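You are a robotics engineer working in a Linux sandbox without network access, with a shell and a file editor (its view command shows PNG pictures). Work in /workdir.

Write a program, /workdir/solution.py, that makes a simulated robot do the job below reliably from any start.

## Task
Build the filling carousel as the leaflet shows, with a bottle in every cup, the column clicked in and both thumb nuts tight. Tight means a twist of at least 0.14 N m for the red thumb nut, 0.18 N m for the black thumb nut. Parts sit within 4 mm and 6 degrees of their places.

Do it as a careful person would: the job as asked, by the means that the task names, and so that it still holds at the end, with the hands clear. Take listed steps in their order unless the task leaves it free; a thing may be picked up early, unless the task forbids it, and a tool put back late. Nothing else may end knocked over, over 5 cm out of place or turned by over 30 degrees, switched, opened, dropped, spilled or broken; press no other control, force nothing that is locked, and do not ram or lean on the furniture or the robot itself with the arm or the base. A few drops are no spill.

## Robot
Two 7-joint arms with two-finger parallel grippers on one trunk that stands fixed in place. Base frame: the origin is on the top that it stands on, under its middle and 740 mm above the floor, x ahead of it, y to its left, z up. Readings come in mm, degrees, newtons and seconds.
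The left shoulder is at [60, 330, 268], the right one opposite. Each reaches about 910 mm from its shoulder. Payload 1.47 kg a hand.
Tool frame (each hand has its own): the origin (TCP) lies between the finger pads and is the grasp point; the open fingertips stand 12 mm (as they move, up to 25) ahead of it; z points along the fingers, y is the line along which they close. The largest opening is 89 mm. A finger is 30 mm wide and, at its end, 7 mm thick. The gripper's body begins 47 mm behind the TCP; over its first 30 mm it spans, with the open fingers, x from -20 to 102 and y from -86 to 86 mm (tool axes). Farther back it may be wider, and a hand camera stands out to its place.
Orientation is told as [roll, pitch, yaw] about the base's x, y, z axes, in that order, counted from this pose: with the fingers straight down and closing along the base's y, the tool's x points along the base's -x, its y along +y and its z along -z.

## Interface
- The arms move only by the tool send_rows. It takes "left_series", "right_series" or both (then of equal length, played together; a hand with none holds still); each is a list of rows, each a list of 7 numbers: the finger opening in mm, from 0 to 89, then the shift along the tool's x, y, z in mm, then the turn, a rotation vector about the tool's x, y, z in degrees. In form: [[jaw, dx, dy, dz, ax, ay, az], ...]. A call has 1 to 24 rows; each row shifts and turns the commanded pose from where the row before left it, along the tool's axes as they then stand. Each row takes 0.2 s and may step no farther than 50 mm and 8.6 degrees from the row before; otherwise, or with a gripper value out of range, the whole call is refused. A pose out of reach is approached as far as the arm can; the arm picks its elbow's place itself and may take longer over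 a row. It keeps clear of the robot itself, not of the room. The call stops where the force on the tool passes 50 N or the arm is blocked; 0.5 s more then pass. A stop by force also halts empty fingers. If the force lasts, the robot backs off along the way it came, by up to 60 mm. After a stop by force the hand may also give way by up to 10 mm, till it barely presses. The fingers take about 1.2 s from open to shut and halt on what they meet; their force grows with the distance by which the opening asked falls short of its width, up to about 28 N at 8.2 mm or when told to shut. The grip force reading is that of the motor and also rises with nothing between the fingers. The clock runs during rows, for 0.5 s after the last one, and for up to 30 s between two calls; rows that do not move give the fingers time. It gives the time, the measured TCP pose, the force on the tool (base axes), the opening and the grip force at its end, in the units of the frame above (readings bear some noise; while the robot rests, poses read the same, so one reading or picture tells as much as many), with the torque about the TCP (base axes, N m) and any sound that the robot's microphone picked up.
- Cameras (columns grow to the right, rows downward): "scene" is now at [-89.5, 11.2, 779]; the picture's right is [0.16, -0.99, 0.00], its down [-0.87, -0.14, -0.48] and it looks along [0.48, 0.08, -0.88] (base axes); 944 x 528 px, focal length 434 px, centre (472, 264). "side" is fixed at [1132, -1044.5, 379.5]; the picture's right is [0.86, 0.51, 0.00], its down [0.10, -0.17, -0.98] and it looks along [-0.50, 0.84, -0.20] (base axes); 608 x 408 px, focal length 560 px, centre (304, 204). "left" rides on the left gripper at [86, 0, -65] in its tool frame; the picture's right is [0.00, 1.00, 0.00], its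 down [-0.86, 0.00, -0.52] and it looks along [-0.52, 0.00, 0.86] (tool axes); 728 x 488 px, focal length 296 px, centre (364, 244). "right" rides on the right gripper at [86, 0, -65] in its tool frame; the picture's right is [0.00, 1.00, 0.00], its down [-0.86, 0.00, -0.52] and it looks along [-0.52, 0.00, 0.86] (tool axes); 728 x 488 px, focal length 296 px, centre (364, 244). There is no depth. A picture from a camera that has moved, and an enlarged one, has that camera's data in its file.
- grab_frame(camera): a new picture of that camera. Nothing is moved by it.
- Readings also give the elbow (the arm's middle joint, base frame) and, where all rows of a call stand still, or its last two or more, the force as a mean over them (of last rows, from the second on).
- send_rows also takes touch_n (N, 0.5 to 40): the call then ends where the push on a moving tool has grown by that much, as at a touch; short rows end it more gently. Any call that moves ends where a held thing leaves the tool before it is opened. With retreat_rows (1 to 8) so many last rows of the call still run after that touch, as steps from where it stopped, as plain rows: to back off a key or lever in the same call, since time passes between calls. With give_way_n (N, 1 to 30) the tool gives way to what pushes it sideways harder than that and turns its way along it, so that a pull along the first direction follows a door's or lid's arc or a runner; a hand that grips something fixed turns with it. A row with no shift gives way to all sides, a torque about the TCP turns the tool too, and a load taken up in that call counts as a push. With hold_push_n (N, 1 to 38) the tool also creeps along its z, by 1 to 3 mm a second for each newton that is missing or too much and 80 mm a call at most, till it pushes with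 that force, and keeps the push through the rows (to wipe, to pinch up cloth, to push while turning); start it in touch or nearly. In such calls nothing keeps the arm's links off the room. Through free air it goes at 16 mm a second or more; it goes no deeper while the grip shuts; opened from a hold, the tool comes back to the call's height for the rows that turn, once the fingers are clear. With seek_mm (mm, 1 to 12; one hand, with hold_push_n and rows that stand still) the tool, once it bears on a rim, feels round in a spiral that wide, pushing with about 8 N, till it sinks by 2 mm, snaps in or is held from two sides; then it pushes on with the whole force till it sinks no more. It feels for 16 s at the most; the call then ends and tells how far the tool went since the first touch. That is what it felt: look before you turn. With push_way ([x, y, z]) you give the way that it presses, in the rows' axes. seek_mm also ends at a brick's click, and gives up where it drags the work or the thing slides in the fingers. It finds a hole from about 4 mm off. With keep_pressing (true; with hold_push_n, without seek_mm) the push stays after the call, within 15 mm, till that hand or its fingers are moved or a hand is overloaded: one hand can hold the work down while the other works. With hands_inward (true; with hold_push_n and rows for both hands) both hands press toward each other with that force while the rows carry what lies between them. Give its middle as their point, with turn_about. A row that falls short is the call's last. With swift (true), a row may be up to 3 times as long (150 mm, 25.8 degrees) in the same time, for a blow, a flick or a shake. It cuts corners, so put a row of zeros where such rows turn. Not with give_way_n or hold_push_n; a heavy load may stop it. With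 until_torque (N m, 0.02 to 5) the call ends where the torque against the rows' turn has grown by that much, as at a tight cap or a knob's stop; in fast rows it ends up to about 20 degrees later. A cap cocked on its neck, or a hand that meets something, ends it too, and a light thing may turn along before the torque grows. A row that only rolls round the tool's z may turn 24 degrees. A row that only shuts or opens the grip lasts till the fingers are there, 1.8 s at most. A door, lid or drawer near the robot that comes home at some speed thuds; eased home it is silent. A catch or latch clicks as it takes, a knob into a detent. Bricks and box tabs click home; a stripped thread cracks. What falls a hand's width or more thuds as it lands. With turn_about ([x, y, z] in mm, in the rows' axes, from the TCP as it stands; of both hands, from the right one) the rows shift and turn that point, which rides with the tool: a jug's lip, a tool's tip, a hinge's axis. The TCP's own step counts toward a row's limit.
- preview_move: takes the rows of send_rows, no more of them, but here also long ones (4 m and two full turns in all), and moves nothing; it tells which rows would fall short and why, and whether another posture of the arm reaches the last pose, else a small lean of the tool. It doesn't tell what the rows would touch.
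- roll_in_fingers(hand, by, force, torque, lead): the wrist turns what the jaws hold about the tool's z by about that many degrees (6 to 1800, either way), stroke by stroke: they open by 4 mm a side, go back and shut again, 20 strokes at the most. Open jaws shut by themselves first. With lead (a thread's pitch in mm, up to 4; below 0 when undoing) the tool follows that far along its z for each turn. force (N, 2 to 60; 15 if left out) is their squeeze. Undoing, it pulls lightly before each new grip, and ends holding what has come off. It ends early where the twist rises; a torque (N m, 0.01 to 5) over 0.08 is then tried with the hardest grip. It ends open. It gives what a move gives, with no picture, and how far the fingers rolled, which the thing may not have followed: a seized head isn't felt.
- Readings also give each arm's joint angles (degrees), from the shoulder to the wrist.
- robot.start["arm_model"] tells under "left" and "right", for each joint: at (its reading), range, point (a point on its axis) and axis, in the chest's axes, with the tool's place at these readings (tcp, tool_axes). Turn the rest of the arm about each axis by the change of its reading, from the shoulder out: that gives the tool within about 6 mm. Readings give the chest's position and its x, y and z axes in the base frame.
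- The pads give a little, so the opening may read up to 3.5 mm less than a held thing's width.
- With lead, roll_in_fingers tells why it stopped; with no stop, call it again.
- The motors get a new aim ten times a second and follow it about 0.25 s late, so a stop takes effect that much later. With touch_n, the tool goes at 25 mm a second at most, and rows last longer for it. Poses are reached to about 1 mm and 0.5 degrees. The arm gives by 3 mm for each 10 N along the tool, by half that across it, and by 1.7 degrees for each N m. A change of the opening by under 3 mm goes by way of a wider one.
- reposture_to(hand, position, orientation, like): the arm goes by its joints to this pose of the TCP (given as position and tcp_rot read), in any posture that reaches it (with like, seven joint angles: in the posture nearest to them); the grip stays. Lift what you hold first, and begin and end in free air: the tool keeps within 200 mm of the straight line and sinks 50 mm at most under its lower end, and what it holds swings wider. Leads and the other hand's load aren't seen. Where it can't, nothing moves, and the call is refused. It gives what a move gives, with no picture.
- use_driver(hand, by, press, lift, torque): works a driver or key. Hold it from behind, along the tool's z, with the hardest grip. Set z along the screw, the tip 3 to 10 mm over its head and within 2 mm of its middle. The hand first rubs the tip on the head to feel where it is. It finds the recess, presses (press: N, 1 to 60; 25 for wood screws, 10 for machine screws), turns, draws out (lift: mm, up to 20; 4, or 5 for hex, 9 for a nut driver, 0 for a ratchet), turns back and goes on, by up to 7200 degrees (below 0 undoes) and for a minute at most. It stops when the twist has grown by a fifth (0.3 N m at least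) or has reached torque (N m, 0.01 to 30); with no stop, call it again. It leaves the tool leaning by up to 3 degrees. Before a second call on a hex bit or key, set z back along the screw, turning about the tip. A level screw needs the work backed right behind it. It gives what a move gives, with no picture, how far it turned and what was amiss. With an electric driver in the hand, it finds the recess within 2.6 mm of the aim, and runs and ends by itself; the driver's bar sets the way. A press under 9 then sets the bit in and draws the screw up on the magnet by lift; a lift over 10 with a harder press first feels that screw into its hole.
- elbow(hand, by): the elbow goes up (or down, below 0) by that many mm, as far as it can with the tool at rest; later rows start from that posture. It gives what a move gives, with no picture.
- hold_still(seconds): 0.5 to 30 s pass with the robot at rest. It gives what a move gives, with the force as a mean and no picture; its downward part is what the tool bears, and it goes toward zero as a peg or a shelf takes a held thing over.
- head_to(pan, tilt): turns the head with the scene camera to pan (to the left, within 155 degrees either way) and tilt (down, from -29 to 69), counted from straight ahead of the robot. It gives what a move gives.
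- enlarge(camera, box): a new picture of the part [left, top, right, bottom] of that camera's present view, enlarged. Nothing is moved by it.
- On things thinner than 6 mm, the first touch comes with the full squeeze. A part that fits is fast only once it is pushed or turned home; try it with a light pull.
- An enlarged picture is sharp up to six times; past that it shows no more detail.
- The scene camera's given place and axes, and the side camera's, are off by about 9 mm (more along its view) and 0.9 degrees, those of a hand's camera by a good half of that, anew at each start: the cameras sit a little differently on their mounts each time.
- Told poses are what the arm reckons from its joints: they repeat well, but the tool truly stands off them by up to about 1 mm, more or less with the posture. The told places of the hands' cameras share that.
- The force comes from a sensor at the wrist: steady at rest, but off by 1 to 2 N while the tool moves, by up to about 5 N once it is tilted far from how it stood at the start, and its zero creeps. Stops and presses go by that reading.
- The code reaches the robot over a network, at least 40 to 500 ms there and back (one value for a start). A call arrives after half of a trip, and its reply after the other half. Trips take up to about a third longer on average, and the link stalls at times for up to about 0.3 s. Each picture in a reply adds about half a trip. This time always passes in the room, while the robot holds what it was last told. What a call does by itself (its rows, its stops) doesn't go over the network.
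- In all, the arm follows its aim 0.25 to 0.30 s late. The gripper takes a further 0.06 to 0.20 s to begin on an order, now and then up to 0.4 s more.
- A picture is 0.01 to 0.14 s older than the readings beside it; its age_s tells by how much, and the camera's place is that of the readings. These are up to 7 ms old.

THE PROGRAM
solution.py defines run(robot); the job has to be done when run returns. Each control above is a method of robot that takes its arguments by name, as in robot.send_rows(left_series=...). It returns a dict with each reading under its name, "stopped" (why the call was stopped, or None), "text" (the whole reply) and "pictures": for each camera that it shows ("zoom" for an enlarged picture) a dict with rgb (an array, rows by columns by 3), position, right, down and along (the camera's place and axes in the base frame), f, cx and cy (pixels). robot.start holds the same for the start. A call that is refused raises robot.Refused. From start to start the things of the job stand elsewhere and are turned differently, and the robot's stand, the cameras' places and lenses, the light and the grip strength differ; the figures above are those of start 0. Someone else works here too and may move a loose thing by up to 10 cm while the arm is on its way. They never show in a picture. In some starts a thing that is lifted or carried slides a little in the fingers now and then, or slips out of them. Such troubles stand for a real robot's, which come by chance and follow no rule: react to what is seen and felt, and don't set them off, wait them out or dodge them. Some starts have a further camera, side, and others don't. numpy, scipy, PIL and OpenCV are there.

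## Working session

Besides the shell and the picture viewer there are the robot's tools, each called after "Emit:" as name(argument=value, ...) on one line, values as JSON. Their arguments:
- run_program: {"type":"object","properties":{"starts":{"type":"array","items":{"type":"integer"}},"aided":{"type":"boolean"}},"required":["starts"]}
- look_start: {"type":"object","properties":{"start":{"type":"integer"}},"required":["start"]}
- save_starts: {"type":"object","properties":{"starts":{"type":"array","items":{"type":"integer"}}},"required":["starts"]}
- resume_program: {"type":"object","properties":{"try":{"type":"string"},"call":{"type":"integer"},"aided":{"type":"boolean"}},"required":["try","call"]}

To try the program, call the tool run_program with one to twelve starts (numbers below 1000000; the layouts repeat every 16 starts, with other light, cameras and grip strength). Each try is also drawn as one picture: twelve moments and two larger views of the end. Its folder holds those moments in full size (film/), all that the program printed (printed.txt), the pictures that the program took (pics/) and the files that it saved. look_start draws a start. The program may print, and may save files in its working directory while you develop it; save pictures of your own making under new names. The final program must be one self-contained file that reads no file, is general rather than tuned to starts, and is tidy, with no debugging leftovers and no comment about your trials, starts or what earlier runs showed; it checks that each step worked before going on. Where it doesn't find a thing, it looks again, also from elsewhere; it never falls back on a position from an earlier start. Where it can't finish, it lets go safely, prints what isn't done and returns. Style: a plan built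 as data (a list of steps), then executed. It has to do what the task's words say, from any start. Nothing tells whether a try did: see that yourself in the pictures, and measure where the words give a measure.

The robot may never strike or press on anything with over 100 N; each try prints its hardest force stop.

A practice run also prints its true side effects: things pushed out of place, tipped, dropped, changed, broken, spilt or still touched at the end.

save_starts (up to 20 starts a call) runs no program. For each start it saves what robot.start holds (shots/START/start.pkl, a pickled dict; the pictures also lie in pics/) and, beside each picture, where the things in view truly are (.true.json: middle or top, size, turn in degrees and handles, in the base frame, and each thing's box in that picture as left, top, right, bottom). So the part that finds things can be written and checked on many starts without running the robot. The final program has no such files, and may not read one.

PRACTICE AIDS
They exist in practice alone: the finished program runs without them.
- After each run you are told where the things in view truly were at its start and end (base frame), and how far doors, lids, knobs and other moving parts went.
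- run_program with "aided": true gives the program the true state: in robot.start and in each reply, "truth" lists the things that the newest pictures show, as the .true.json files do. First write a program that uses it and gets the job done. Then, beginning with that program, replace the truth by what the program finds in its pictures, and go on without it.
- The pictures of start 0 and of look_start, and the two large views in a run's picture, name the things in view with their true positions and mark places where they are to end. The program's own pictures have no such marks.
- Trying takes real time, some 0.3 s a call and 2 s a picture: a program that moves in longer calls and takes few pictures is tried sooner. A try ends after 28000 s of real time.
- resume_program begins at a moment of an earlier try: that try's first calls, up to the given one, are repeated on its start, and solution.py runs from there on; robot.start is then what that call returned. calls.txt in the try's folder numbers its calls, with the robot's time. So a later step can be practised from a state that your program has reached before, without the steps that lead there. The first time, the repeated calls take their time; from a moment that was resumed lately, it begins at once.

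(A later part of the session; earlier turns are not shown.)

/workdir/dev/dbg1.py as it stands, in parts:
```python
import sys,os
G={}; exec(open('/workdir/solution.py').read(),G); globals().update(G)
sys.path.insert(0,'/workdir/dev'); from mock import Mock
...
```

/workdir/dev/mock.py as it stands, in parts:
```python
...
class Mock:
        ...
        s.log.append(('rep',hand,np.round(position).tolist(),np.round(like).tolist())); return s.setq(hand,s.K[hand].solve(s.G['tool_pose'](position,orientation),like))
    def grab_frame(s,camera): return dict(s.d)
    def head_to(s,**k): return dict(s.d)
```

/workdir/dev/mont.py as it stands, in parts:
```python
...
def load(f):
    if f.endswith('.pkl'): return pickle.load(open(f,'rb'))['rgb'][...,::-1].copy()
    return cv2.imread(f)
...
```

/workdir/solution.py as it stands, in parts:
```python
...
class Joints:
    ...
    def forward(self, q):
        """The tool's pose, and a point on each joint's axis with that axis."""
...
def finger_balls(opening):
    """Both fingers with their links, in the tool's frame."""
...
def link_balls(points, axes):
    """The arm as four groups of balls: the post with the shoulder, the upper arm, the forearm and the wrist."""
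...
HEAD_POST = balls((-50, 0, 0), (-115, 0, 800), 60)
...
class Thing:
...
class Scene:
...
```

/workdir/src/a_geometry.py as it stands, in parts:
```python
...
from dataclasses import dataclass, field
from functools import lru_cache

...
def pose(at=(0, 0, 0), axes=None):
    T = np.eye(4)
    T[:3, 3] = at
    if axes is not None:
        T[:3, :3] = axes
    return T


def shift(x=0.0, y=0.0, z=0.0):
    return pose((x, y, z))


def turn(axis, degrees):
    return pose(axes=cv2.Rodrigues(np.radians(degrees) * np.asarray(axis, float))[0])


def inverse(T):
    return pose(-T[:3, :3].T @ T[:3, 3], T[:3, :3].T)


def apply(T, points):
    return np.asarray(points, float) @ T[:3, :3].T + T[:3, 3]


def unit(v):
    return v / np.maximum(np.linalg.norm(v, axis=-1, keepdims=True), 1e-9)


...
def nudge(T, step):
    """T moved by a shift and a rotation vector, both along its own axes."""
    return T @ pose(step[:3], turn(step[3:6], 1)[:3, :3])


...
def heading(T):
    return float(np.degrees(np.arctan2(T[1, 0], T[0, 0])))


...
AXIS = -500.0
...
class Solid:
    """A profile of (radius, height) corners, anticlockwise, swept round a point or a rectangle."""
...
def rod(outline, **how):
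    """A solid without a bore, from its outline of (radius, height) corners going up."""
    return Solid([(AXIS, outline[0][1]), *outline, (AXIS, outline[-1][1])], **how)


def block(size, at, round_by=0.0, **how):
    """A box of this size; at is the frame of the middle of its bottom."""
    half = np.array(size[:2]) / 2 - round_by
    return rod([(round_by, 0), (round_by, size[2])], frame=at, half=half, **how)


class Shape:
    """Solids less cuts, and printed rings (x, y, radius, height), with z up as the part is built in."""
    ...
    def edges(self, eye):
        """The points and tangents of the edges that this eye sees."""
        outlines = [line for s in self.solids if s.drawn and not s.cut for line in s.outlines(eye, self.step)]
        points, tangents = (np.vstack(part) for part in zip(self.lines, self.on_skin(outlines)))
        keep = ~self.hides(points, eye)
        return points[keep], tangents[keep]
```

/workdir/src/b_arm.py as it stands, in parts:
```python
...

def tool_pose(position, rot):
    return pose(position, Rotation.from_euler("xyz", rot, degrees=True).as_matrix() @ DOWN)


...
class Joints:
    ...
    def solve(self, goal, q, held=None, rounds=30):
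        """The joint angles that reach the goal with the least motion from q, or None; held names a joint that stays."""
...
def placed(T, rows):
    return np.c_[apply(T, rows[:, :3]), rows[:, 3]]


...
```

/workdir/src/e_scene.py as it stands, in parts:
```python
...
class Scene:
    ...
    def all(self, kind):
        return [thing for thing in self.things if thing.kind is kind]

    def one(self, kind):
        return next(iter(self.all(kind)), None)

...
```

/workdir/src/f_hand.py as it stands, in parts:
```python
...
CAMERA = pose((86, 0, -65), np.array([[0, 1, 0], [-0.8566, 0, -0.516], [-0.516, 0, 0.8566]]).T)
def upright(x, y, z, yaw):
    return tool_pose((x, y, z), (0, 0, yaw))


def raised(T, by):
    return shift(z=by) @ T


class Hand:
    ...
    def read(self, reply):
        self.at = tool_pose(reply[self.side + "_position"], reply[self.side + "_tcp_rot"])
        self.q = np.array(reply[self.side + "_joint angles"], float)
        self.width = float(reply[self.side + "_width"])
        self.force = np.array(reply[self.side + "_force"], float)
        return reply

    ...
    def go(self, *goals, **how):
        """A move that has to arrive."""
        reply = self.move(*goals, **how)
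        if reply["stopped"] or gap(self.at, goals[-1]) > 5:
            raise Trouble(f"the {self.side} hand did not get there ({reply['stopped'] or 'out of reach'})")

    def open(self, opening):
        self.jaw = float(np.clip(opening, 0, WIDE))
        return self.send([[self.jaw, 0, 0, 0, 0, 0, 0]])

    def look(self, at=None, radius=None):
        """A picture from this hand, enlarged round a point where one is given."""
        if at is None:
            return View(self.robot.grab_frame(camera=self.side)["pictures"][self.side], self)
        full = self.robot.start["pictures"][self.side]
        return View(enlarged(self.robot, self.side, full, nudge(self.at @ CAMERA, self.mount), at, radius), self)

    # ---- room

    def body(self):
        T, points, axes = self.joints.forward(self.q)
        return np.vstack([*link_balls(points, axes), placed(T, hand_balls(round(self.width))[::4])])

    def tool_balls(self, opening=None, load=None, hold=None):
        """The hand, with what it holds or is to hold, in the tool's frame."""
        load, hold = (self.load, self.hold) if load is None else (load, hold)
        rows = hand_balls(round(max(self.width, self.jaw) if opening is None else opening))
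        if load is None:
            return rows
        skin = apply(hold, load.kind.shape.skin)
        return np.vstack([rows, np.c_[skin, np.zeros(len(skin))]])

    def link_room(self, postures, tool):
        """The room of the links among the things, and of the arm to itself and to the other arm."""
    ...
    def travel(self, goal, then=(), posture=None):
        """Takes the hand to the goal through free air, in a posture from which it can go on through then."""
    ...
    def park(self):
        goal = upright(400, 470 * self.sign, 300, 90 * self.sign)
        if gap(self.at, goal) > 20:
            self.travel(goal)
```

View /workdir/v/a.png

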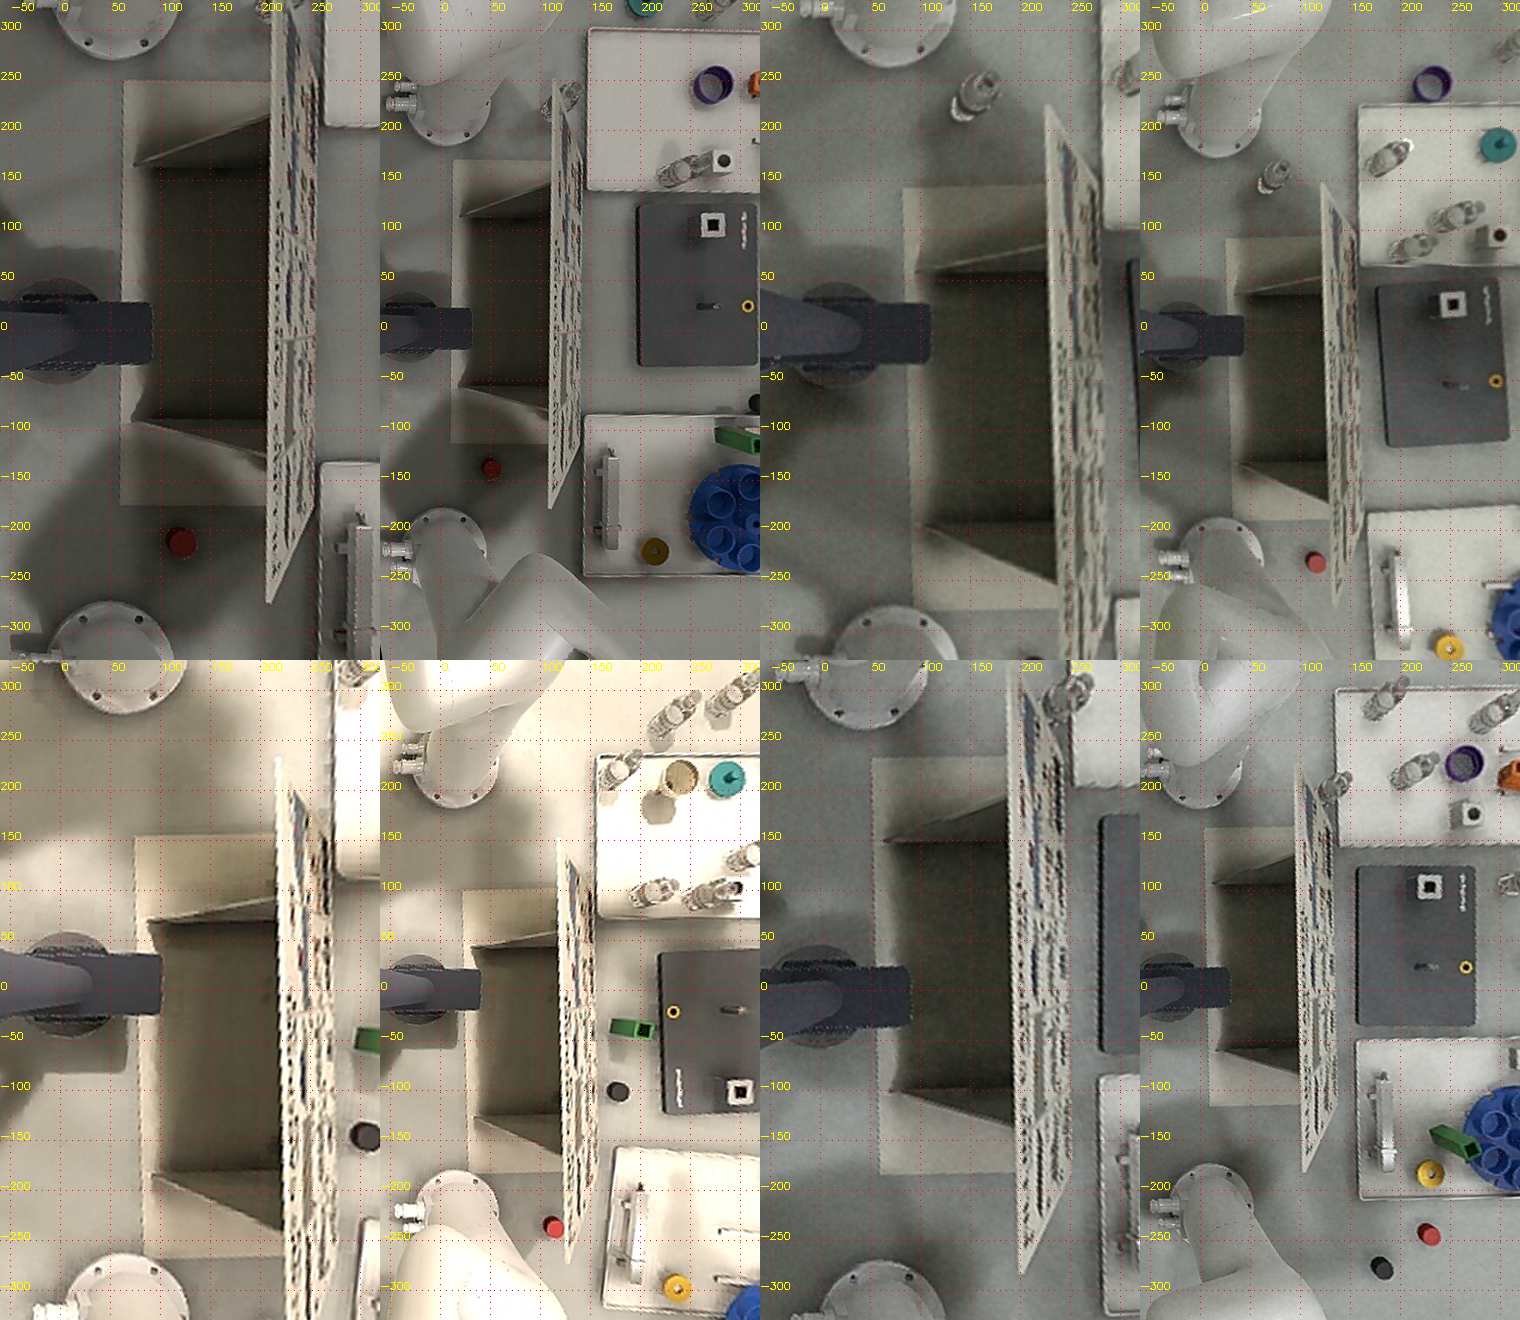

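```bash
cd /workdir && cat > src/c_kit.py <<'E'


# ---------------------------------------------------------------- the kit

@dataclass(frozen=True)
class Grip:
    """A stretch of a part's z axis, from low to high, that the jaws can take across this width."""
    low: float
    high: float
    width: float
    sides: int = 0
    x: float = 0.0


@dataclass(eq=False)
class Kind:
    """symmetry: how often the part looks the same in one turn about z, 0 for a round one.
    tilts: the turns about y, or (x, y), with which it can lie, the usual one first."""
    name: str
    shape: Shape
    grips: tuple = ()
    colour: str = None
    symmetry: int = 0
    tilts: tuple = (0,)
    floors: tuple = (2.0, 12.0)
    two_ended: bool = False
    count: int = 1

    def rests(self):
        """The poses in which the part can lie on a floor at height 0, with its middle over the origin."""
        for tilt in self.tilts:
            T = turn(X, tilt[0]) @ turn(Y, tilt[1]) if isinstance(tilt, tuple) else turn(Y, tilt)
            yield shift(*-apply(T, self.shape.middle)[:2], -apply(T, self.shape.skin)[:, 2].min()) @ T


def square_tube(outside, inside, low, high, round_by=2.0):
    half = outside / 2 - round_by
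    return Solid([(inside / 2 - half, low), (round_by, low), (round_by, high), (inside / 2 - half, high)], half=(half, half))


STUD, SOCKET, PIN_HOLE = shift(-32), shift(83), shift(-32, -73)
PLATE_TOP = 14.0
CUPS = [turn(Z, 60 * k) @ shift(52, 0, 5) for k in range(6)]
ARM_HOLE = shift(-63)

BASE = Kind("base", Shape(
    block((240, 176, 11), shift(z=3), 8),
    rod([(4.85, 13), (4.85, 51), (3.85, 51), (3.85, 57.8), (2.65, 59)], frame=STUD),
    Solid([(-5.5, 13), (3, 13), (3, 44), (-5.5, 44)], SOCKET, (14, 14)),
    marks=[(-32, -73, 5, PLATE_TOP), (-32, -73, 8.6, PLATE_TOP)], step=2.5), symmetry=1, floors=(3.0,))

RING = Kind("thrust ring", Shape(Solid([(6.3, 0), (20, 0), (20, 5), (6.3, 5), (5.3, 4), (5.3, 1)])),
            (Grip(0, 5, 40),), "yellow", floors=(13.0, 2.0), two_ended=True)

TURNTABLE = Kind("turntable", Shape(
    Solid([(5.4, 0), (78, 0), (78, 5), (15, 5), (15, 30), (5.4, 30)]),
    *[Solid([(19, -1), (21, -1), (21, 18), (19, 18)], cup) for cup in CUPS],
    *[block((20, 10.6, 5), turn(Z, 60 * k + 30) @ shift(77.5), cut=True) for k in range(6)], step=2.5),
    (Grip(12, 30, 30),), "blue", symmetry=6)

NUT_SHAPE = Shape(Solid([(4.5, 0), (13.4, 0), (13.4, 16), (AXIS, 16), (AXIS, 10), (4.5, 10)]))
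RED_NUT = Kind("red thumb nut", NUT_SHAPE, (Grip(0, 16, 27.3),), "red", tilts=(0, 180, 90))
BLACK_NUT = Kind("black thumb nut", NUT_SHAPE, (Grip(0, 16, 27.3),), "black", tilts=(0, 180, 90))

PIN = Kind("index pin", Shape(rod([(3.3, 0), (4.5, 1.5), (4.5, 20), (8, 20), (8, 44)])),
           (Grip(20, 44, 16),), "yellow", tilts=(0, 90, 180))

BOTTLE = Kind("bottle", Shape(
    Solid([(AXIS, 0), (15, 0), (17, 2), (17, 52), (15.5, 57), (10, 62), (9.6, 63.5), (11, 63.5), (11, 65.5),
           (9.6, 65.5), (9.6, 80), (7.6, 80), (7.6, 62), (AXIS, 62)]),
    marks=[(0, 0, 17.1, z) for z in (27.2, 28.8, 38.7, 40.3)]),
    (Grip(66, 80, 19.2), Grip(5, 52, 34)), "glass", tilts=(0, 90), count=6)

COLUMN = Kind("column", Shape(
    rod([(-0.9, 0), (0.6, 2.2), (0.6, 28.6), (3.6, 28.6), (3.6, 34.2), (0.6, 34.2), (0.6, 132.3), (-0.9, 134.3)], half=(7.4, 7.4)),
    rod([(3.75, 133), (3.75, 144), (2.75, 145)])),
    (Grip(40, 133, 16, 4),), "metal", symmetry=4, tilts=(90, 0), floors=(11.0, 2.0))

TUBE = Kind("spacer tube", Shape(square_tube(24, 17.2, 0, 70)), (Grip(0, 70, 24, 4),), "green",
            symmetry=4, tilts=(0, 90), two_ended=True)

ARM = Kind("funnel arm", Shape(block((92.7, 30, 12), shift(-31.35), 4), square_tube(25.6, 17, 11, 30),
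                               rod([(9.7, 0), (9.7, 12)], frame=ARM_HOLE, cut=True), block((17, 17, 12), shift(), cut=True)),
           (Grip(13, 30, 25.6, 4), Grip(0, 12, 30, 2, -31)), "orange", symmetry=1,
           tilts=(0, (90, 0), (-90, 0), (180, -15)))

FUNNEL = Kind("funnel", Shape(Solid([(3, 0), (4.4, 0), (4.8, 11), (9.15, 14), (9.15, 25), (13, 25), (13, 27), (25.65, 48),
                                     (25.65, 58), (24, 58), (24, 49), (7, 24), (3, 14)])),
              (Grip(48, 58, 51.3),), "cream", tilts=(0, 72, 180))

STRAINER = Kind("strainer", Shape(Solid([(AXIS, 0), (21.6, 0), (22.8, 1.5), (22.8, 6), (26, 6), (26, 18), (23.8, 18),
                                         (23.8, 8), (20.8, 8), (20.8, 2), (AXIS, 2)])),
                (Grip(6, 18, 52),), "purple", tilts=(0, 180))

LID = Kind("lid", Shape(rod([(21.6, 0), (22.8, 1.5), (22.8, 6), (26, 6), (26, 9), (7, 9), (7, 25)])),
           (Grip(10, 25, 14),), "teal", tilts=(0, 180, 140))

LEAFLET = Kind("leaflet", Shape(block((197, 424, 3), shift(-98.5)), block((3, 424, 301), shift(-1, 0, 3) @ turn(Y, -30)), step=6),
               symmetry=1, floors=(0.0,))

PARTS = (TURNTABLE, ARM, TUBE, STRAINER, LID, RED_NUT, RING, PIN, FUNNEL, COLUMN, BLACK_NUT, BOTTLE)
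E
cat > src/d_vision.py <<'E'


# ---------------------------------------------------------------- pictures

class Camera:
    """What has been learnt about one camera: how it sits off its told place, and its colour for grey."""

    def __init__(self, name):
        self.name = name
        self.mount = np.zeros(6)
        self.white = np.ones(3)


class View:
    """One picture with its camera's place; blockers are the robot's balls at that moment."""

    def __init__(self, picture, camera, blockers=None):
        self.camera, self.rgb, self.f = camera, picture["rgb"], picture["f"]
        self.centre = np.array([picture["cx"], picture["cy"]]) - 0.5
        self.size = np.array(self.rgb.shape[1::-1])
        left, _, right = np.linalg.svd(np.array([picture["right"], picture["down"], picture["along"]]).T)
        self.told = pose(picture["position"], left @ right)
        self.blockers = np.zeros((0, 4)) if blockers is None else blockers
        self.update()

    def update(self):
        self.frame = nudge(self.told, self.camera.mount)
        self.back, self.eye = inverse(self.frame), self.frame[:3, 3]
        self.depths = np.full(self.size[::-1] // 4 + 1, 1e4, np.float32)
        local = placed(self.back, self.blockers)
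        local = local[local[:, 2] > local[:, 3] + 8]
        for x, y, z, radius in local[np.argsort(-local[:, 2])]:
            spot = np.array([x, y]) / z * self.f + self.centre
            reach = radius * self.f * np.sqrt(np.hypot(np.hypot(x, y), z) / z) / np.sqrt(z * z - radius * radius) + 2
            if (np.abs(spot - self.size / 2) < self.size / 2 + reach).all():
                cv2.circle(self.depths, tuple(int(v) for v in spot), int(reach), float(z), -1, shift=2)

    def project(self, points):
        local = apply(self.back, points)
        return local[..., :2] / np.maximum(local[..., 2:], 1) * self.f + self.centre

    def scale(self, point):
        """Pixels to the millimetre at this point."""
        return self.f / np.maximum(apply(self.back, point)[..., 2], 20)

    def shows(self, points, margin=4):
        """Which points lie in the picture and not behind the robot."""
        pixels, depth = self.project(points), apply(self.back, points)[..., 2]
        inside = (pixels > margin).all(-1) & (pixels < self.size - 1 - margin).all(-1) & (depth > 20)
        return inside & (depth < lookup(self.depths, pixels / 4))

    @cached_property
    def slopes(self):
        image = cv2.GaussianBlur(np.sqrt(self.rgb.astype(np.float32) + 4) * 16, (0, 0), 0.8)
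        return [cv2.Scharr(image, cv2.CV_32F, *order) / 32 for order in ((1, 0), (0, 1))]

    @cached_property
    def grain(self):
        """The slope at which an edge counts half."""
        return max(2.5 * float(np.median(np.sqrt(sum(s[::4, ::4] ** 2 for s in self.slopes).sum(2)))), 2.0)

    @cached_property
    def field(self):
        """At each pixel, how clear its edge is (length) and twice the direction of its slope (angle)."""
        doubled = ((self.slopes[0] + 1j * self.slopes[1]) ** 2).sum(2)
        return (doubled / (np.abs(doubled) + self.grain ** 2)).astype(np.complex64)

    def tints(self, pixels):
        """Hue, saturation and brightness at these pixels."""
        rgb = lookup(self.smooth, pixels).reshape(1, -1, 3) / self.camera.white
        return cv2.cvtColor(rgb.astype(np.float32), cv2.COLOR_RGB2HSV)[0].T

    @cached_property
    def smooth(self):
        return cv2.blur(self.rgb, (3, 3))

    def edges_across(self, pixels, normals, reach):
        """For each pixel, the offsets along its normal of the clearest edges within reach, and how clear they are."""
        stride = max(0.5, reach / 24)
        offsets = np.arange(-reach - stride, reach + 1.5 * stride, stride)
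        probes = (pixels[:, None] + normals[:, None] * offsets[:, None]).astype(np.float32)
        along = np.c_[-normals[:, 1], normals[:, 0]][:, None].astype(np.float32)
        dx, dy = (sum(cv2.remap(s, probes + k * along, None, cv2.INTER_LINEAR) for k in (-1.5, 0, 1.5)) / 3 for s in self.slopes)
        nx, ny = normals.T[:, :, None, None].astype(np.float32)
        across, lengthwise = ((dx * nx + dy * ny) ** 2).sum(2), ((dx * ny - dy * nx) ** 2).sum(2)
        slope = np.sqrt(across)
        peak = (slope[:, 1:-1] >= slope[:, 2:]) & (slope[:, 1:-1] > slope[:, :-2])
        clear = np.maximum(across - 2 * lengthwise, 0) / (across + self.grain ** 2) * (0.6 + 0.4 * slope / (slope + 5 * self.grain))
        clear = clear[:, 1:-1] * peak
        best = np.argsort(-clear, axis=1)[:, :5]
        before, top, after = (np.take_along_axis(slope, best + k, 1) for k in range(3))
        fine = np.clip((before - after) / np.minimum(before - 2 * top + after, -1e-6), -1, 1) * stride / 2
        return offsets[best + 1] + fine, np.take_along_axis(clear, best, 1)


def lookup(image, pixels):
    columns = np.clip(pixels[..., 0] + 0.5, 0, image.shape[1] - 1).astype(np.intp)
    rows = np.clip(pixels[..., 1] + 0.5, 0, image.shape[0] - 1).astype(np.intp)
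    return image[rows, columns]


def seen_edges(view, shape, T, hidden=None):
    """The shape's edge points that the view shows (in the shape's frame), with their pixels and normals."""
    points, tangents = shape.edges(apply(inverse(T), view.eye))
    placed_points = apply(T, points)
    keep = view.shows(placed_points)
    if hidden and keep.any():
        keep[keep] = ~hidden(placed_points[keep], view.eye)
    pixels = view.project(placed_points[keep])
    along = unit(view.project(apply(T, points[keep] + 0.1 * tangents[keep])) - pixels)
    return points[keep], pixels, np.c_[-along[:, 1], along[:, 0]], len(points)


def evenness(normals):
    """Weights that let edges of a rare direction count for more than those of a common one."""
    alike = np.abs(normals @ normals[::max(1, len(normals) // 60)].T) ** 8
    weights = 1 / np.sqrt(alike.mean(1) + 0.03)
    return weights / weights.sum()


def slide_rates(view, points, normals):
    """How far each point's pixel goes along its normal for each mm that the point moves, in the camera's axes."""
    local = apply(view.back, points)
    rates = np.c_[normals, -(normals * local[:, :2]).sum(1) / local[:, 2]]
    return rates * view.f / local[:, 2:], local


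# ---------------------------------------------------------------- fitting a shape to pictures

def fit(views, shape, start, spread, hidden=None, reaches=(5.0, 2.0, 0.8), axes=None, mount=False):
    """The pose near start at which the shape's edges lie best on those in the views.

    spread: how far the pose may plausibly be off, as three shifts and three turns, along the axes of the
    frame axes (the base's, at the shape's middle, unless given). With mount, the camera's seat is fitted too.
    """
    axes = pose(apply(start, shape.middle)) if axes is None else axes
    stiffness = np.r_[1 / np.maximum(spread, 1e-3) ** 2, [1 / 6.0 ** 2] * 3 * mount, [1.0] * 3 * mount]
    camera, inside = views[0].camera, inverse(axes) @ start
    state = np.r_[np.zeros(6), camera.mount if mount else []]
    for reach in reaches:
        moved = nudge(axes, state)
        T, blocks = moved @ inside, []
        for view in views:
            points, pixels, normals, _ = seen_edges(view, shape, T, hidden)
            if len(points) < 8:
                continue
            scale = float(view.scale(apply(T, shape.middle)))
            offsets, clear = view.edges_across(pixels, normals, max(2.0, reach * scale))
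            rates, local = slide_rates(view, apply(T, points), normals)
            pull = rates @ (view.back @ moved)[:3, :3]
            columns = [pull, np.radians(np.cross(apply(inside, points), pull))]
            columns += [-rates, -np.radians(np.cross(local, rates))] * mount
            sharp = np.full(len(points), np.hypot(0.5, 0.2 * scale))
            blocks.append((np.hstack(columns), offsets, clear, sharp, np.full(len(points), reach * scale / 2)))
        if not blocks:
            break
        rates, offsets, clear, sharp, wide = (np.concatenate(part) for part in zip(*blocks))
        step = np.zeros(len(state))
        for share in (1, 1, 0.8, 0.65, 0.5, 0.4, 0.4):
            window = np.maximum(wide * share, sharp)
            votes = clear * np.exp(-0.5 * ((offsets - (rates @ step)[:, None]) / window[:, None]) ** 2)
            total = votes.sum(1)
            weights = total / (total + 0.15) / (8 * window * sharp)
            wanted = (votes * offsets).sum(1) / (total + 1e-9)
            step = np.linalg.solve(rates.T @ (rates * weights[:, None]) + np.diag(stiffness),
                                   rates.T @ (weights * wanted) - stiffness * state)
        state = state + step
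        if mount:
            camera.mount = state[6:]
            for view in views:
                view.update()
    return nudge(axes, state) @ inside


@lru_cache(maxsize=None)
def template(shape, azimuth, elevation):
    """A thinned set of the edges that are seen from far off in this direction, with their weights."""
    way = apply(turn(Z, azimuth) @ turn(Y, -elevation), X)
    points, tangents = shape.edges(shape.middle + max(400, 2 * shape.radius) * way)
    every = max(1, len(points) // int(50 + shape.radius))
    points, tangents = points[::every], tangents[::every]
    return points, tangents, evenness(unit(np.cross(tangents, way)))


def sweep(view, shape, T, spots):
    """How well the shape's edges agree with the view when it is shifted from T by each of these nearby spots."""
    centre = spots.mean(0)
    way = unit(apply(inverse(T), view.eye - centre) - shape.middle)
    points, tangents, weights = template(shape, 15 * round(np.degrees(np.arctan2(way[1], way[0])) / 15),
                                         10 * round(np.degrees(np.arcsin(way[2])) / 10))
    ends = [view.project(apply(T, points + k * tangents) + centre) for k in (0, 1)]
    along = unit(ends[1] - ends[0]) @ (1, 1j)
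    local = (apply(view.back @ T, points).astype(np.float32).T[:, None]
             + (spots @ view.back[:3, :3].T).astype(np.float32).T[:, :, None])
    near = np.float32(view.f) / np.maximum(local[2], 1)
    pixels = np.stack([local[0] * near + np.float32(view.centre[0]), local[1] * near + np.float32(view.centre[1])], -1)
    found = cv2.remap(view.field.view(np.float32).reshape(*view.field.shape, 2), pixels, None, cv2.INTER_LINEAR)
    return (found.view(np.complex64)[..., 0] @ (-np.conj(along) ** 2 * weights).astype(np.complex64)).real


def search(views, shape, stances, spots, most, hidden=None):
    """The best poses of the shape, as (score, pose), over all stances shifted by all spots."""
    tiles = np.unique(spots[:, :2] // 90, axis=0, return_inverse=True)[1].ravel()
    middles = spots + np.mean([apply(T, shape.middle) for T in stances], axis=0)
    scores, weights = np.zeros((len(stances), len(spots)), np.float32), np.zeros(len(spots))
    for view in views:
        weight = view.shows(middles, margin=10) * np.minimum(view.scale(middles), 1.0)
        if hidden and weight.any():
            weight[weight > 0] *= ~hidden(middles[weight > 0], view.eye)
        weights += weight
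        for tile in np.unique(tiles[weight > 0]):
            some = np.flatnonzero((tiles == tile) & (weight > 0))
            for k, T in enumerate(stances):
                scores[k, some] += weight[some] * sweep(view, shape, T, spots[some])
    scores /= weights + 0.3
    top, found = scores.max(0), []
    while len(found) < most and top.max() > 0:
        best = top.argmax()
        found.append((float(top[best]), shift(*spots[best]) @ stances[scores[:, best].argmax()]))
        top[np.linalg.norm(spots - spots[best], axis=1) < 12] = 0
    return found


def grid(low, high, step):
    xs, ys = np.meshgrid(*(np.arange(a, b + step / 2, step) for a, b in zip(low, high)))
    return np.c_[xs.ravel(), ys.ravel(), np.zeros(xs.size)]
E
sed -i 's/^from functools import lru_cache/from functools import cached_property, lru_cache/' src/a_geometry.py
cat > dev/lib.py <<'E'
import glob,pickle,sys,time,json,os
for f in sorted(glob.glob('/workdir/src/*.py')): exec(compile(open(f).read(),f,'exec'))
np.set_printoptions(precision=2,suppress=True,linewidth=170)
def overlay(v,items,k=1.0,crop=None,flip=None,r=0.7):
    """items: (shape,T[,label]); crop: (centre3d,half mm)"""
    im=v.rgb[...,::-1].copy()
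    if crop is not None:
        m=v.project(np.array(crop[0],float)); h=crop[1]*v.scale(np.array(crop[0],float)); size=(crop[2],)*2; k=crop[2]/2/h; A=np.array([[k,0,crop[2]/2-k*m[0]],[0,k,crop[2]/2-k*m[1]]])
    else: A=np.array([[k,0,(k-1)/2],[0,k,(k-1)/2]]); size=tuple((v.size*k).astype(int))
    flip=v.camera.name!='scene' if flip is None else flip
    if flip: A=-A; A[:,2]+=np.array(size)-1
    im=cv2.warpAffine(im,A,size,flags=cv2.INTER_CUBIC)
    for it in items:
        _,u,_,_=seen_edges(v,it[0],it[1]); u=u@A[:,:2].T+A[:,2]
        for q in u: cv2.circle(im,tuple(np.round(q*16).astype(int)),int(16*r),(0,0,255),-1,cv2.LINE_AA,4)
        if len(it)>2 and len(u): cv2.putText(im,it[2],(int(u[:,0].min()),int(u[:,1].min())-2),0,0.4,(0,255,255),1)
    return im
def sheet(ims,cols,out='/workdir/v/a.png'):
    h=max(i.shape[0] for i in ims); w=max(i.shape[1] for i in ims)
    ims=[np.pad(i,((0,h-i.shape[0]),(0,w-i.shape[1]),(0,0))) for i in ims]
    while len(ims)%cols: ims.append(ims[0]*0)
    cv2.imwrite(out,np.vstack([np.hstack(ims[i:i+cols]) for i in range(0,len(ims),cols)]))
def truth(n):
    T=[]
    for f in sorted(glob.glob(f'/workdir/shots/{n%16}/pics/*.true.json')):
        for t in json.load(open(f))['things']:
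            if not any(t['name']==s['name'] and t['centre']==s['centre'] for s in T): T.append(t)
    return T
E
cat > dev/v1.py <<'E'
exec(open('/workdir/dev/lib.py').read())
ims=[]
for n in range(16):
    s=pickle.load(open(f'/workdir/shots/{n}/start.pkl','rb')); v=View(s['pictures']['scene'],Camera('scene'))
    t=time.time()
    c=search([v],LEAFLET.shape,[turn(Z,a) for a in np.arange(-10,10.1,1.5)],grid((190,-170),(340,170),4),3)
    T=fit([v],LEAFLET.shape,c[0][1],(20,20,8,1,1,5),reaches=(10,5,3))
    print(n,[(round(a,2),b[:2,3].tolist()) for a,b in c],T[:3,3],round(heading(T),1),round(time.time()-t,1))
    ims.append(overlay(v,[(LEAFLET.shape,T)],crop=((150,0,80),330,380))[90:300])
sheet(ims,4)
E
OMP_NUM_THREADS=1 python3 dev/v1.py
```

```text
0 [(0.38, [258.0, 34.0]), (0.32, [274.0, 34.0]), (0.31, [274.0, 6.0])] [258.73  35.84  -5.75] -0.4 0.4
1 [(0.31, [282.0, -62.0]), (0.27, [286.0, -14.0]), (0.27, [294.0, -62.0])] [285.76 -64.13  -2.64] 1.3 0.3
2 [(0.29, [250.0, 62.0]), (0.29, [250.0, 50.0]), (0.26, [270.0, 18.0])] [258.64  58.48 -21.95] 0.3 0.3
3 [(0.38, [254.0, 22.0]), (0.28, [254.0, 10.0]), (0.28, [270.0, 18.0])] [257.82  21.3   -8.47] 0.5 0.3
4 [(0.36, [266.0, 38.0]), (0.3, [278.0, 34.0]), (0.28, [266.0, 26.0])] [276.22  38.71 -12.28] -0.8 0.3
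5 [(0.3, [262.0, 22.0]), (0.27, [274.0, 34.0]), (0.26, [286.0, 2.0])] [266.35  24.72  -9.5 ] 0.8 0.3
6 [(0.28, [254.0, 54.0]), (0.27, [254.0, 38.0]), (0.27, [270.0, 50.0])] [267.94  47.85 -21.  ] 0.1 0.3
7 [(0.34, [262.0, 34.0]), (0.3, [274.0, 42.0]), (0.3, [290.0, 10.0])] [270.1   32.83 -13.32] -0.6 0.4
8 [(0.37, [278.0, -6.0]), (0.33, [282.0, 6.0]), (0.31, [290.0, -10.0])] [277.36  -1.77   3.23] -0.6 0.3
9 [(0.33, [258.0, 50.0]), (0.3, [282.0, 10.0]), (0.3, [270.0, 38.0])] [263.84  45.6  -21.78] -0.0 0.4
10 [(0.3, [274.0, -54.0]), (0.3, [290.0, -46.0]), (0.28, [278.0, -38.0])] [279.6  -58.01 -17.  ] 1.3 0.4
11 [(0.27, [246.0, 22.0]), (0.27, [246.0, 34.0]), (0.26, [270.0, 2.0])] [255.7   27.89 -16.85] 1.1 0.3
12 [(0.26, [254.0, -62.0]), (0.25, [278.0, -90.0]), (0.24, [254.0, -86.0])] [257.78 -69.08 -25.8 ] 0.6 0.3
13 [(0.31, [254.0, 14.0]), (0.31, [254.0, 26.0]), (0.24, [266.0, 14.0])] [260.29  19.07 -11.32] -0.3 0.4
14 [(0.28, [274.0, -10.0]), (0.27, [274.0, 2.0]), (0.26, [286.0, 2.0])] [281.47  -6.2  -11.48] 1.1 0.3
15 [(0.31, [278.0, 46.0]), (0.31, [278.0, 2.0]), (0.3, [278.0, 66.0])] [281.15  48.59 -18.84] 0.9 0.3
```

View /workdir/v/a.png

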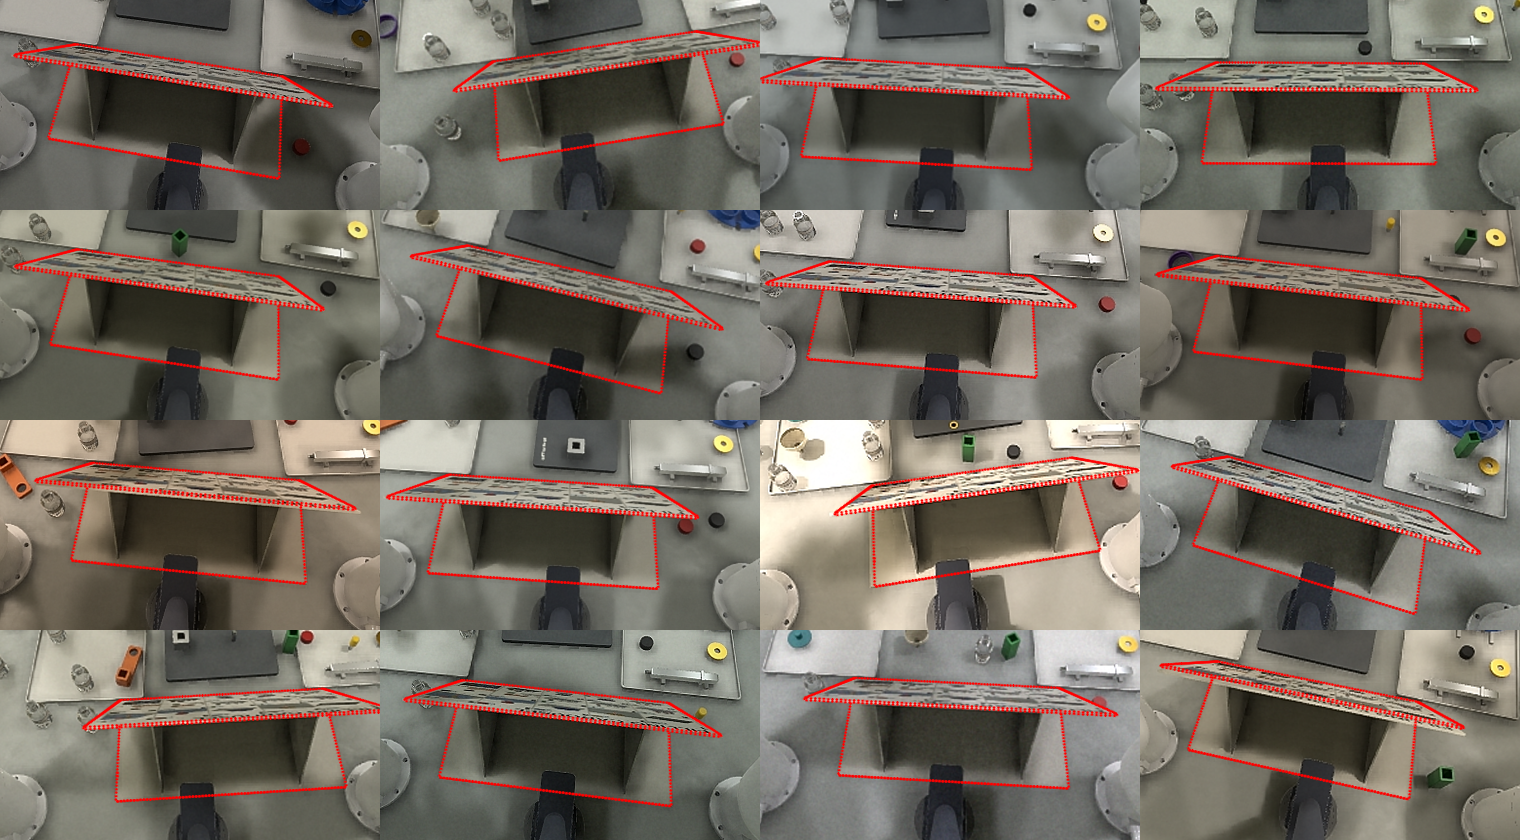

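```bash
cd /workdir && python3 - <<'E'
import re
p='src/f_hand.py'; s=open(p).read()
s=s.replace("        self.mount = np.zeros(6)\n","        self.camera = Camera(side)\n")
a=s.index("    def look(self"); b=s.index("    # ---- room")
s=s[:a]+'''    def look(self, at=None, radius=None):
        """A picture from this hand, enlarged round a point where one is given."""
        box = None if at is None else self.box_round(at, radius)
        reply = self.robot.enlarge(camera=self.side, box=box) if box else self.robot.grab_frame(camera=self.side)
        self.read(reply)
        links = link_balls(*self.joints.forward(self.q)[1:])[:3]
        blockers = np.vstack([placed(self.at, finger_balls(self.width)), *links, self.other.body(), HEAD_POST])
        return View(reply["pictures"]["zoom" if box else self.side], self.camera, blockers)

    def box_round(self, at, radius):
        """The part of the picture that holds a ball, or None where that is nearly all of it."""
        whole = self.robot.start["pictures"][self.side]
        size = np.array(whole["rgb"].shape[1::-1])
        x, y, z = apply(inverse(nudge(self.at @ CAMERA, self.camera.mount)), at)
        if z < 1.2 * radius:
            return None
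        half = size / size[1] * max(whole["f"] * radius * (x * x + y * y + z * z) / z ** 3, size[1] / 8)
        if half[1] > 0.42 * size[1]:
            return None
        middle = np.clip(np.array([x, y]) / z * whole["f"] + (whole["cx"], whole["cy"]), half, size - half)
        return [int(round(v)) for v in (*(middle - half), *(middle + half))]

'''+s[b:]
open(p,'w').write(s)
p='src/c_kit.py'; s=open(p).read()
s=s.replace("block((197, 424, 3), shift(-98.5)), block((3, 424, 301), shift(-1, 0, 3)","block((195, 420, 2), shift(-97.5)), block((3, 420, 297), shift(-1, 0, 2)")
open(p,'w').write(s)
E
cat > dev/t_survey.py <<'E'
import pickle,time
def run(robot):
    scene=Scene(); L,R=Hand(robot,'left',scene),Hand(robot,'right',scene); L.other,R.other=R,L
    v=View(robot.start['pictures']['scene'],Camera('scene'))
    c=search([v],LEAFLET.shape,[turn(Z,a) for a in np.arange(-6,6.1,1.5)],grid((200,-170),(330,170),4),1)
    T=fit([v],LEAFLET.shape,c[0][1],(20,20,0.5,0.3,0.3,5),reaches=(10,5,3)); print('leaflet',T[:3,3])
    scene.things.append(Thing(LEAFLET,T))
    scene.things.append(Thing(Kind('x',Shape(block((600,1200,100),shift(400,0,0)),step=40)),np.eye(4)))
    pics=[]; truth=robot.start.get('truth'); t0=time.process_time()
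    def grab(h,tag,box=None):
        r=robot.enlarge(camera=h.side,box=box) if box else robot.grab_frame(camera=h.side)
        p=r['pictures']['zoom' if box else h.side]; h.read(r)
        links = link_balls(*h.joints.forward(h.q)[1:])[:3]
        pics.append((h.side,tag,p,np.vstack([placed(h.at, finger_balls(h.width)), *links, h.other.body(), HEAD_POST])))
    try:
      for h in (L,R): h.go(raised(h.at,max(300-h.at[2,3],5)))
      R.park()
      for h in (L,R):
        s=h.sign
        for x,y,yaw in [(440,330,0),(400,280,90),(520,380,180),(330,400,180),(330,450,270)]:
            h.travel(upright(x,y*s,300,yaw*s)); grab(h,'survey'); grab(h,'zoom',[150,0,578,287])
        for yaw,z in [(270,190),(180,240),(90,190),(0,240)]:
            h.travel(upright(440,0,z,yaw*s)); grab(h,'base')
            if abs(robot.start['left_position'][0]-347.3)<0.2 and yaw==0: grab(h,'pin',h.box_round((600,-5,22),30))
        h.park()
      robot.head_to(pan=0,tilt=62)
      pics.append(('scene','scene',robot.grab_frame(camera='scene')['pictures']['scene'],np.vstack([L.body(),R.body()])))
    finally:
      pickle.dump(dict(pics=pics,leaflet=T),open('survey.pkl','wb')); print('cpu',time.process_time()-t0,len(pics))
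E
cat src/*.py dev/t_survey.py > solution.py
sed -i 's/    def grab_frame(s,camera): return dict(s.d)/    def grab_frame(s,camera): return dict(s.d)\n    def enlarge(s,camera,box): return dict(s.d,pictures=dict(zoom=s.d["pictures"][camera]))/' dev/mock.py
cat > dev/dry.py <<'E'
import sys,os,traceback
G={}; exec(compile(open('/workdir/solution.py').read(),'solution.py','exec'),G)
sys.path.insert(0,'/workdir/dev'); from mock import Mock
os.chdir('/tmp')
for n in map(int,sys.argv[1:]):
    r=Mock(G,n)
    try: G['run'](r); print(n,'ok',r.calls)
    except Exception as e: print(n,repr(e),r.log[-1:])
    if len(sys.argv)==2: [print(l) for l in r.log]
E
OMP_NUM_THREADS=1 python3 dev/dry.py $(seq 0 15) 2>&1 | grep -v leaflet
```

```text
cpu 0.32935975000000006 8
0 Trouble('the left hand has no free way') [('rep', 'left', [330.0, 400.0, 300.0], [39.0, -53.0, -35.0, 137.0, -27.0, 90.0, 16.0])]
cpu 0.5484850189999999 22
1 Trouble('the right hand has no free way') [('rep', 'right', [330.0, -400.0, 300.0], [39.0, -53.0, -35.0, 137.0, -27.0, 90.0, 16.0])]
cpu 0.3399847699999998 8
2 Trouble('the left hand has no free way') [('rep', 'left', [330.0, 400.0, 300.0], [39.0, -53.0, -35.0, 137.0, -27.0, 90.0, 16.0])]
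cpu 0.47184387999999977 8
3 Trouble('the left hand has no free way') [('rep', 'left', [330.0, 400.0, 300.0], [39.0, -53.0, -35.0, 137.0, -27.0, 90.0, 16.0])]
cpu 0.34421460999999987 8
4 Trouble('the left hand has no free way') [('rep', 'left', [330.0, 400.0, 300.0], [39.0, -53.0, -35.0, 138.0, -27.0, 90.0, 16.0])]
cpu 0.4702503400000002 8
5 Trouble('the left hand has no free way') [('rep', 'left', [330.0, 400.0, 300.0], [39.0, -53.0, -35.0, 138.0, -27.0, 90.0, 16.0])]
cpu 0.34068941999999947 8
6 Trouble('the left hand has no free way') [('rep', 'left', [330.0, 400.0, 300.0], [39.0, -53.0, -35.0, 137.0, -27.0, 90.0, 16.0])]
cpu 0.36332443900000033 8
7 Trouble('the left hand has no free way') [('rep', 'left', [330.0, 400.0, 300.0], [39.0, -53.0, -35.0, 137.0, -27.0, 90.0, 16.0])]
cpu 0.37530620999999975 29
8 ok 31
cpu 0.3330108799999998 8
9 Trouble('the left hand has no free way') [('rep', 'left', [330.0, 400.0, 300.0], [39.0, -53.0, -35.0, 138.0, -27.0, 90.0, 17.0])]
cpu 0.54615247 22
10 Trouble('the right hand has no free way') [('rep', 'right', [330.0, -400.0, 300.0], [39.0, -53.0, -35.0, 137.0, -27.0, 90.0, 17.0])]
cpu 0.3366603699999997 8
11 Trouble('the left hand has no free way') [('rep', 'left', [330.0, 400.0, 300.0], [39.0, -53.0, -35.0, 137.0, -27.0, 90.0, 16.0])]
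cpu 0.4552645600000016 22
12 Trouble('the right hand has no free way') [('rep', 'right', [330.0, -400.0, 300.0], [39.0, -53.0, -35.0, 138.0, -27.0, 90.0, 17.0])]
cpu 0.4566705689999999 8
13 Trouble('the left hand has no free way') [('rep', 'left', [330.0, 400.0, 300.0], [39.0, -53.0, -35.0, 137.0, -27.0, 90.0, 16.0])]
cpu 0.34090864999999937 29
14 ok 27
cpu 0.3323012400000014 8
15 Trouble('the left hand has no free way') [('rep', 'left', [330.0, 400.0, 300.0], [39.0, -53.0, -35.0, 137.0, -27.0, 90.0, 16.0])]
```

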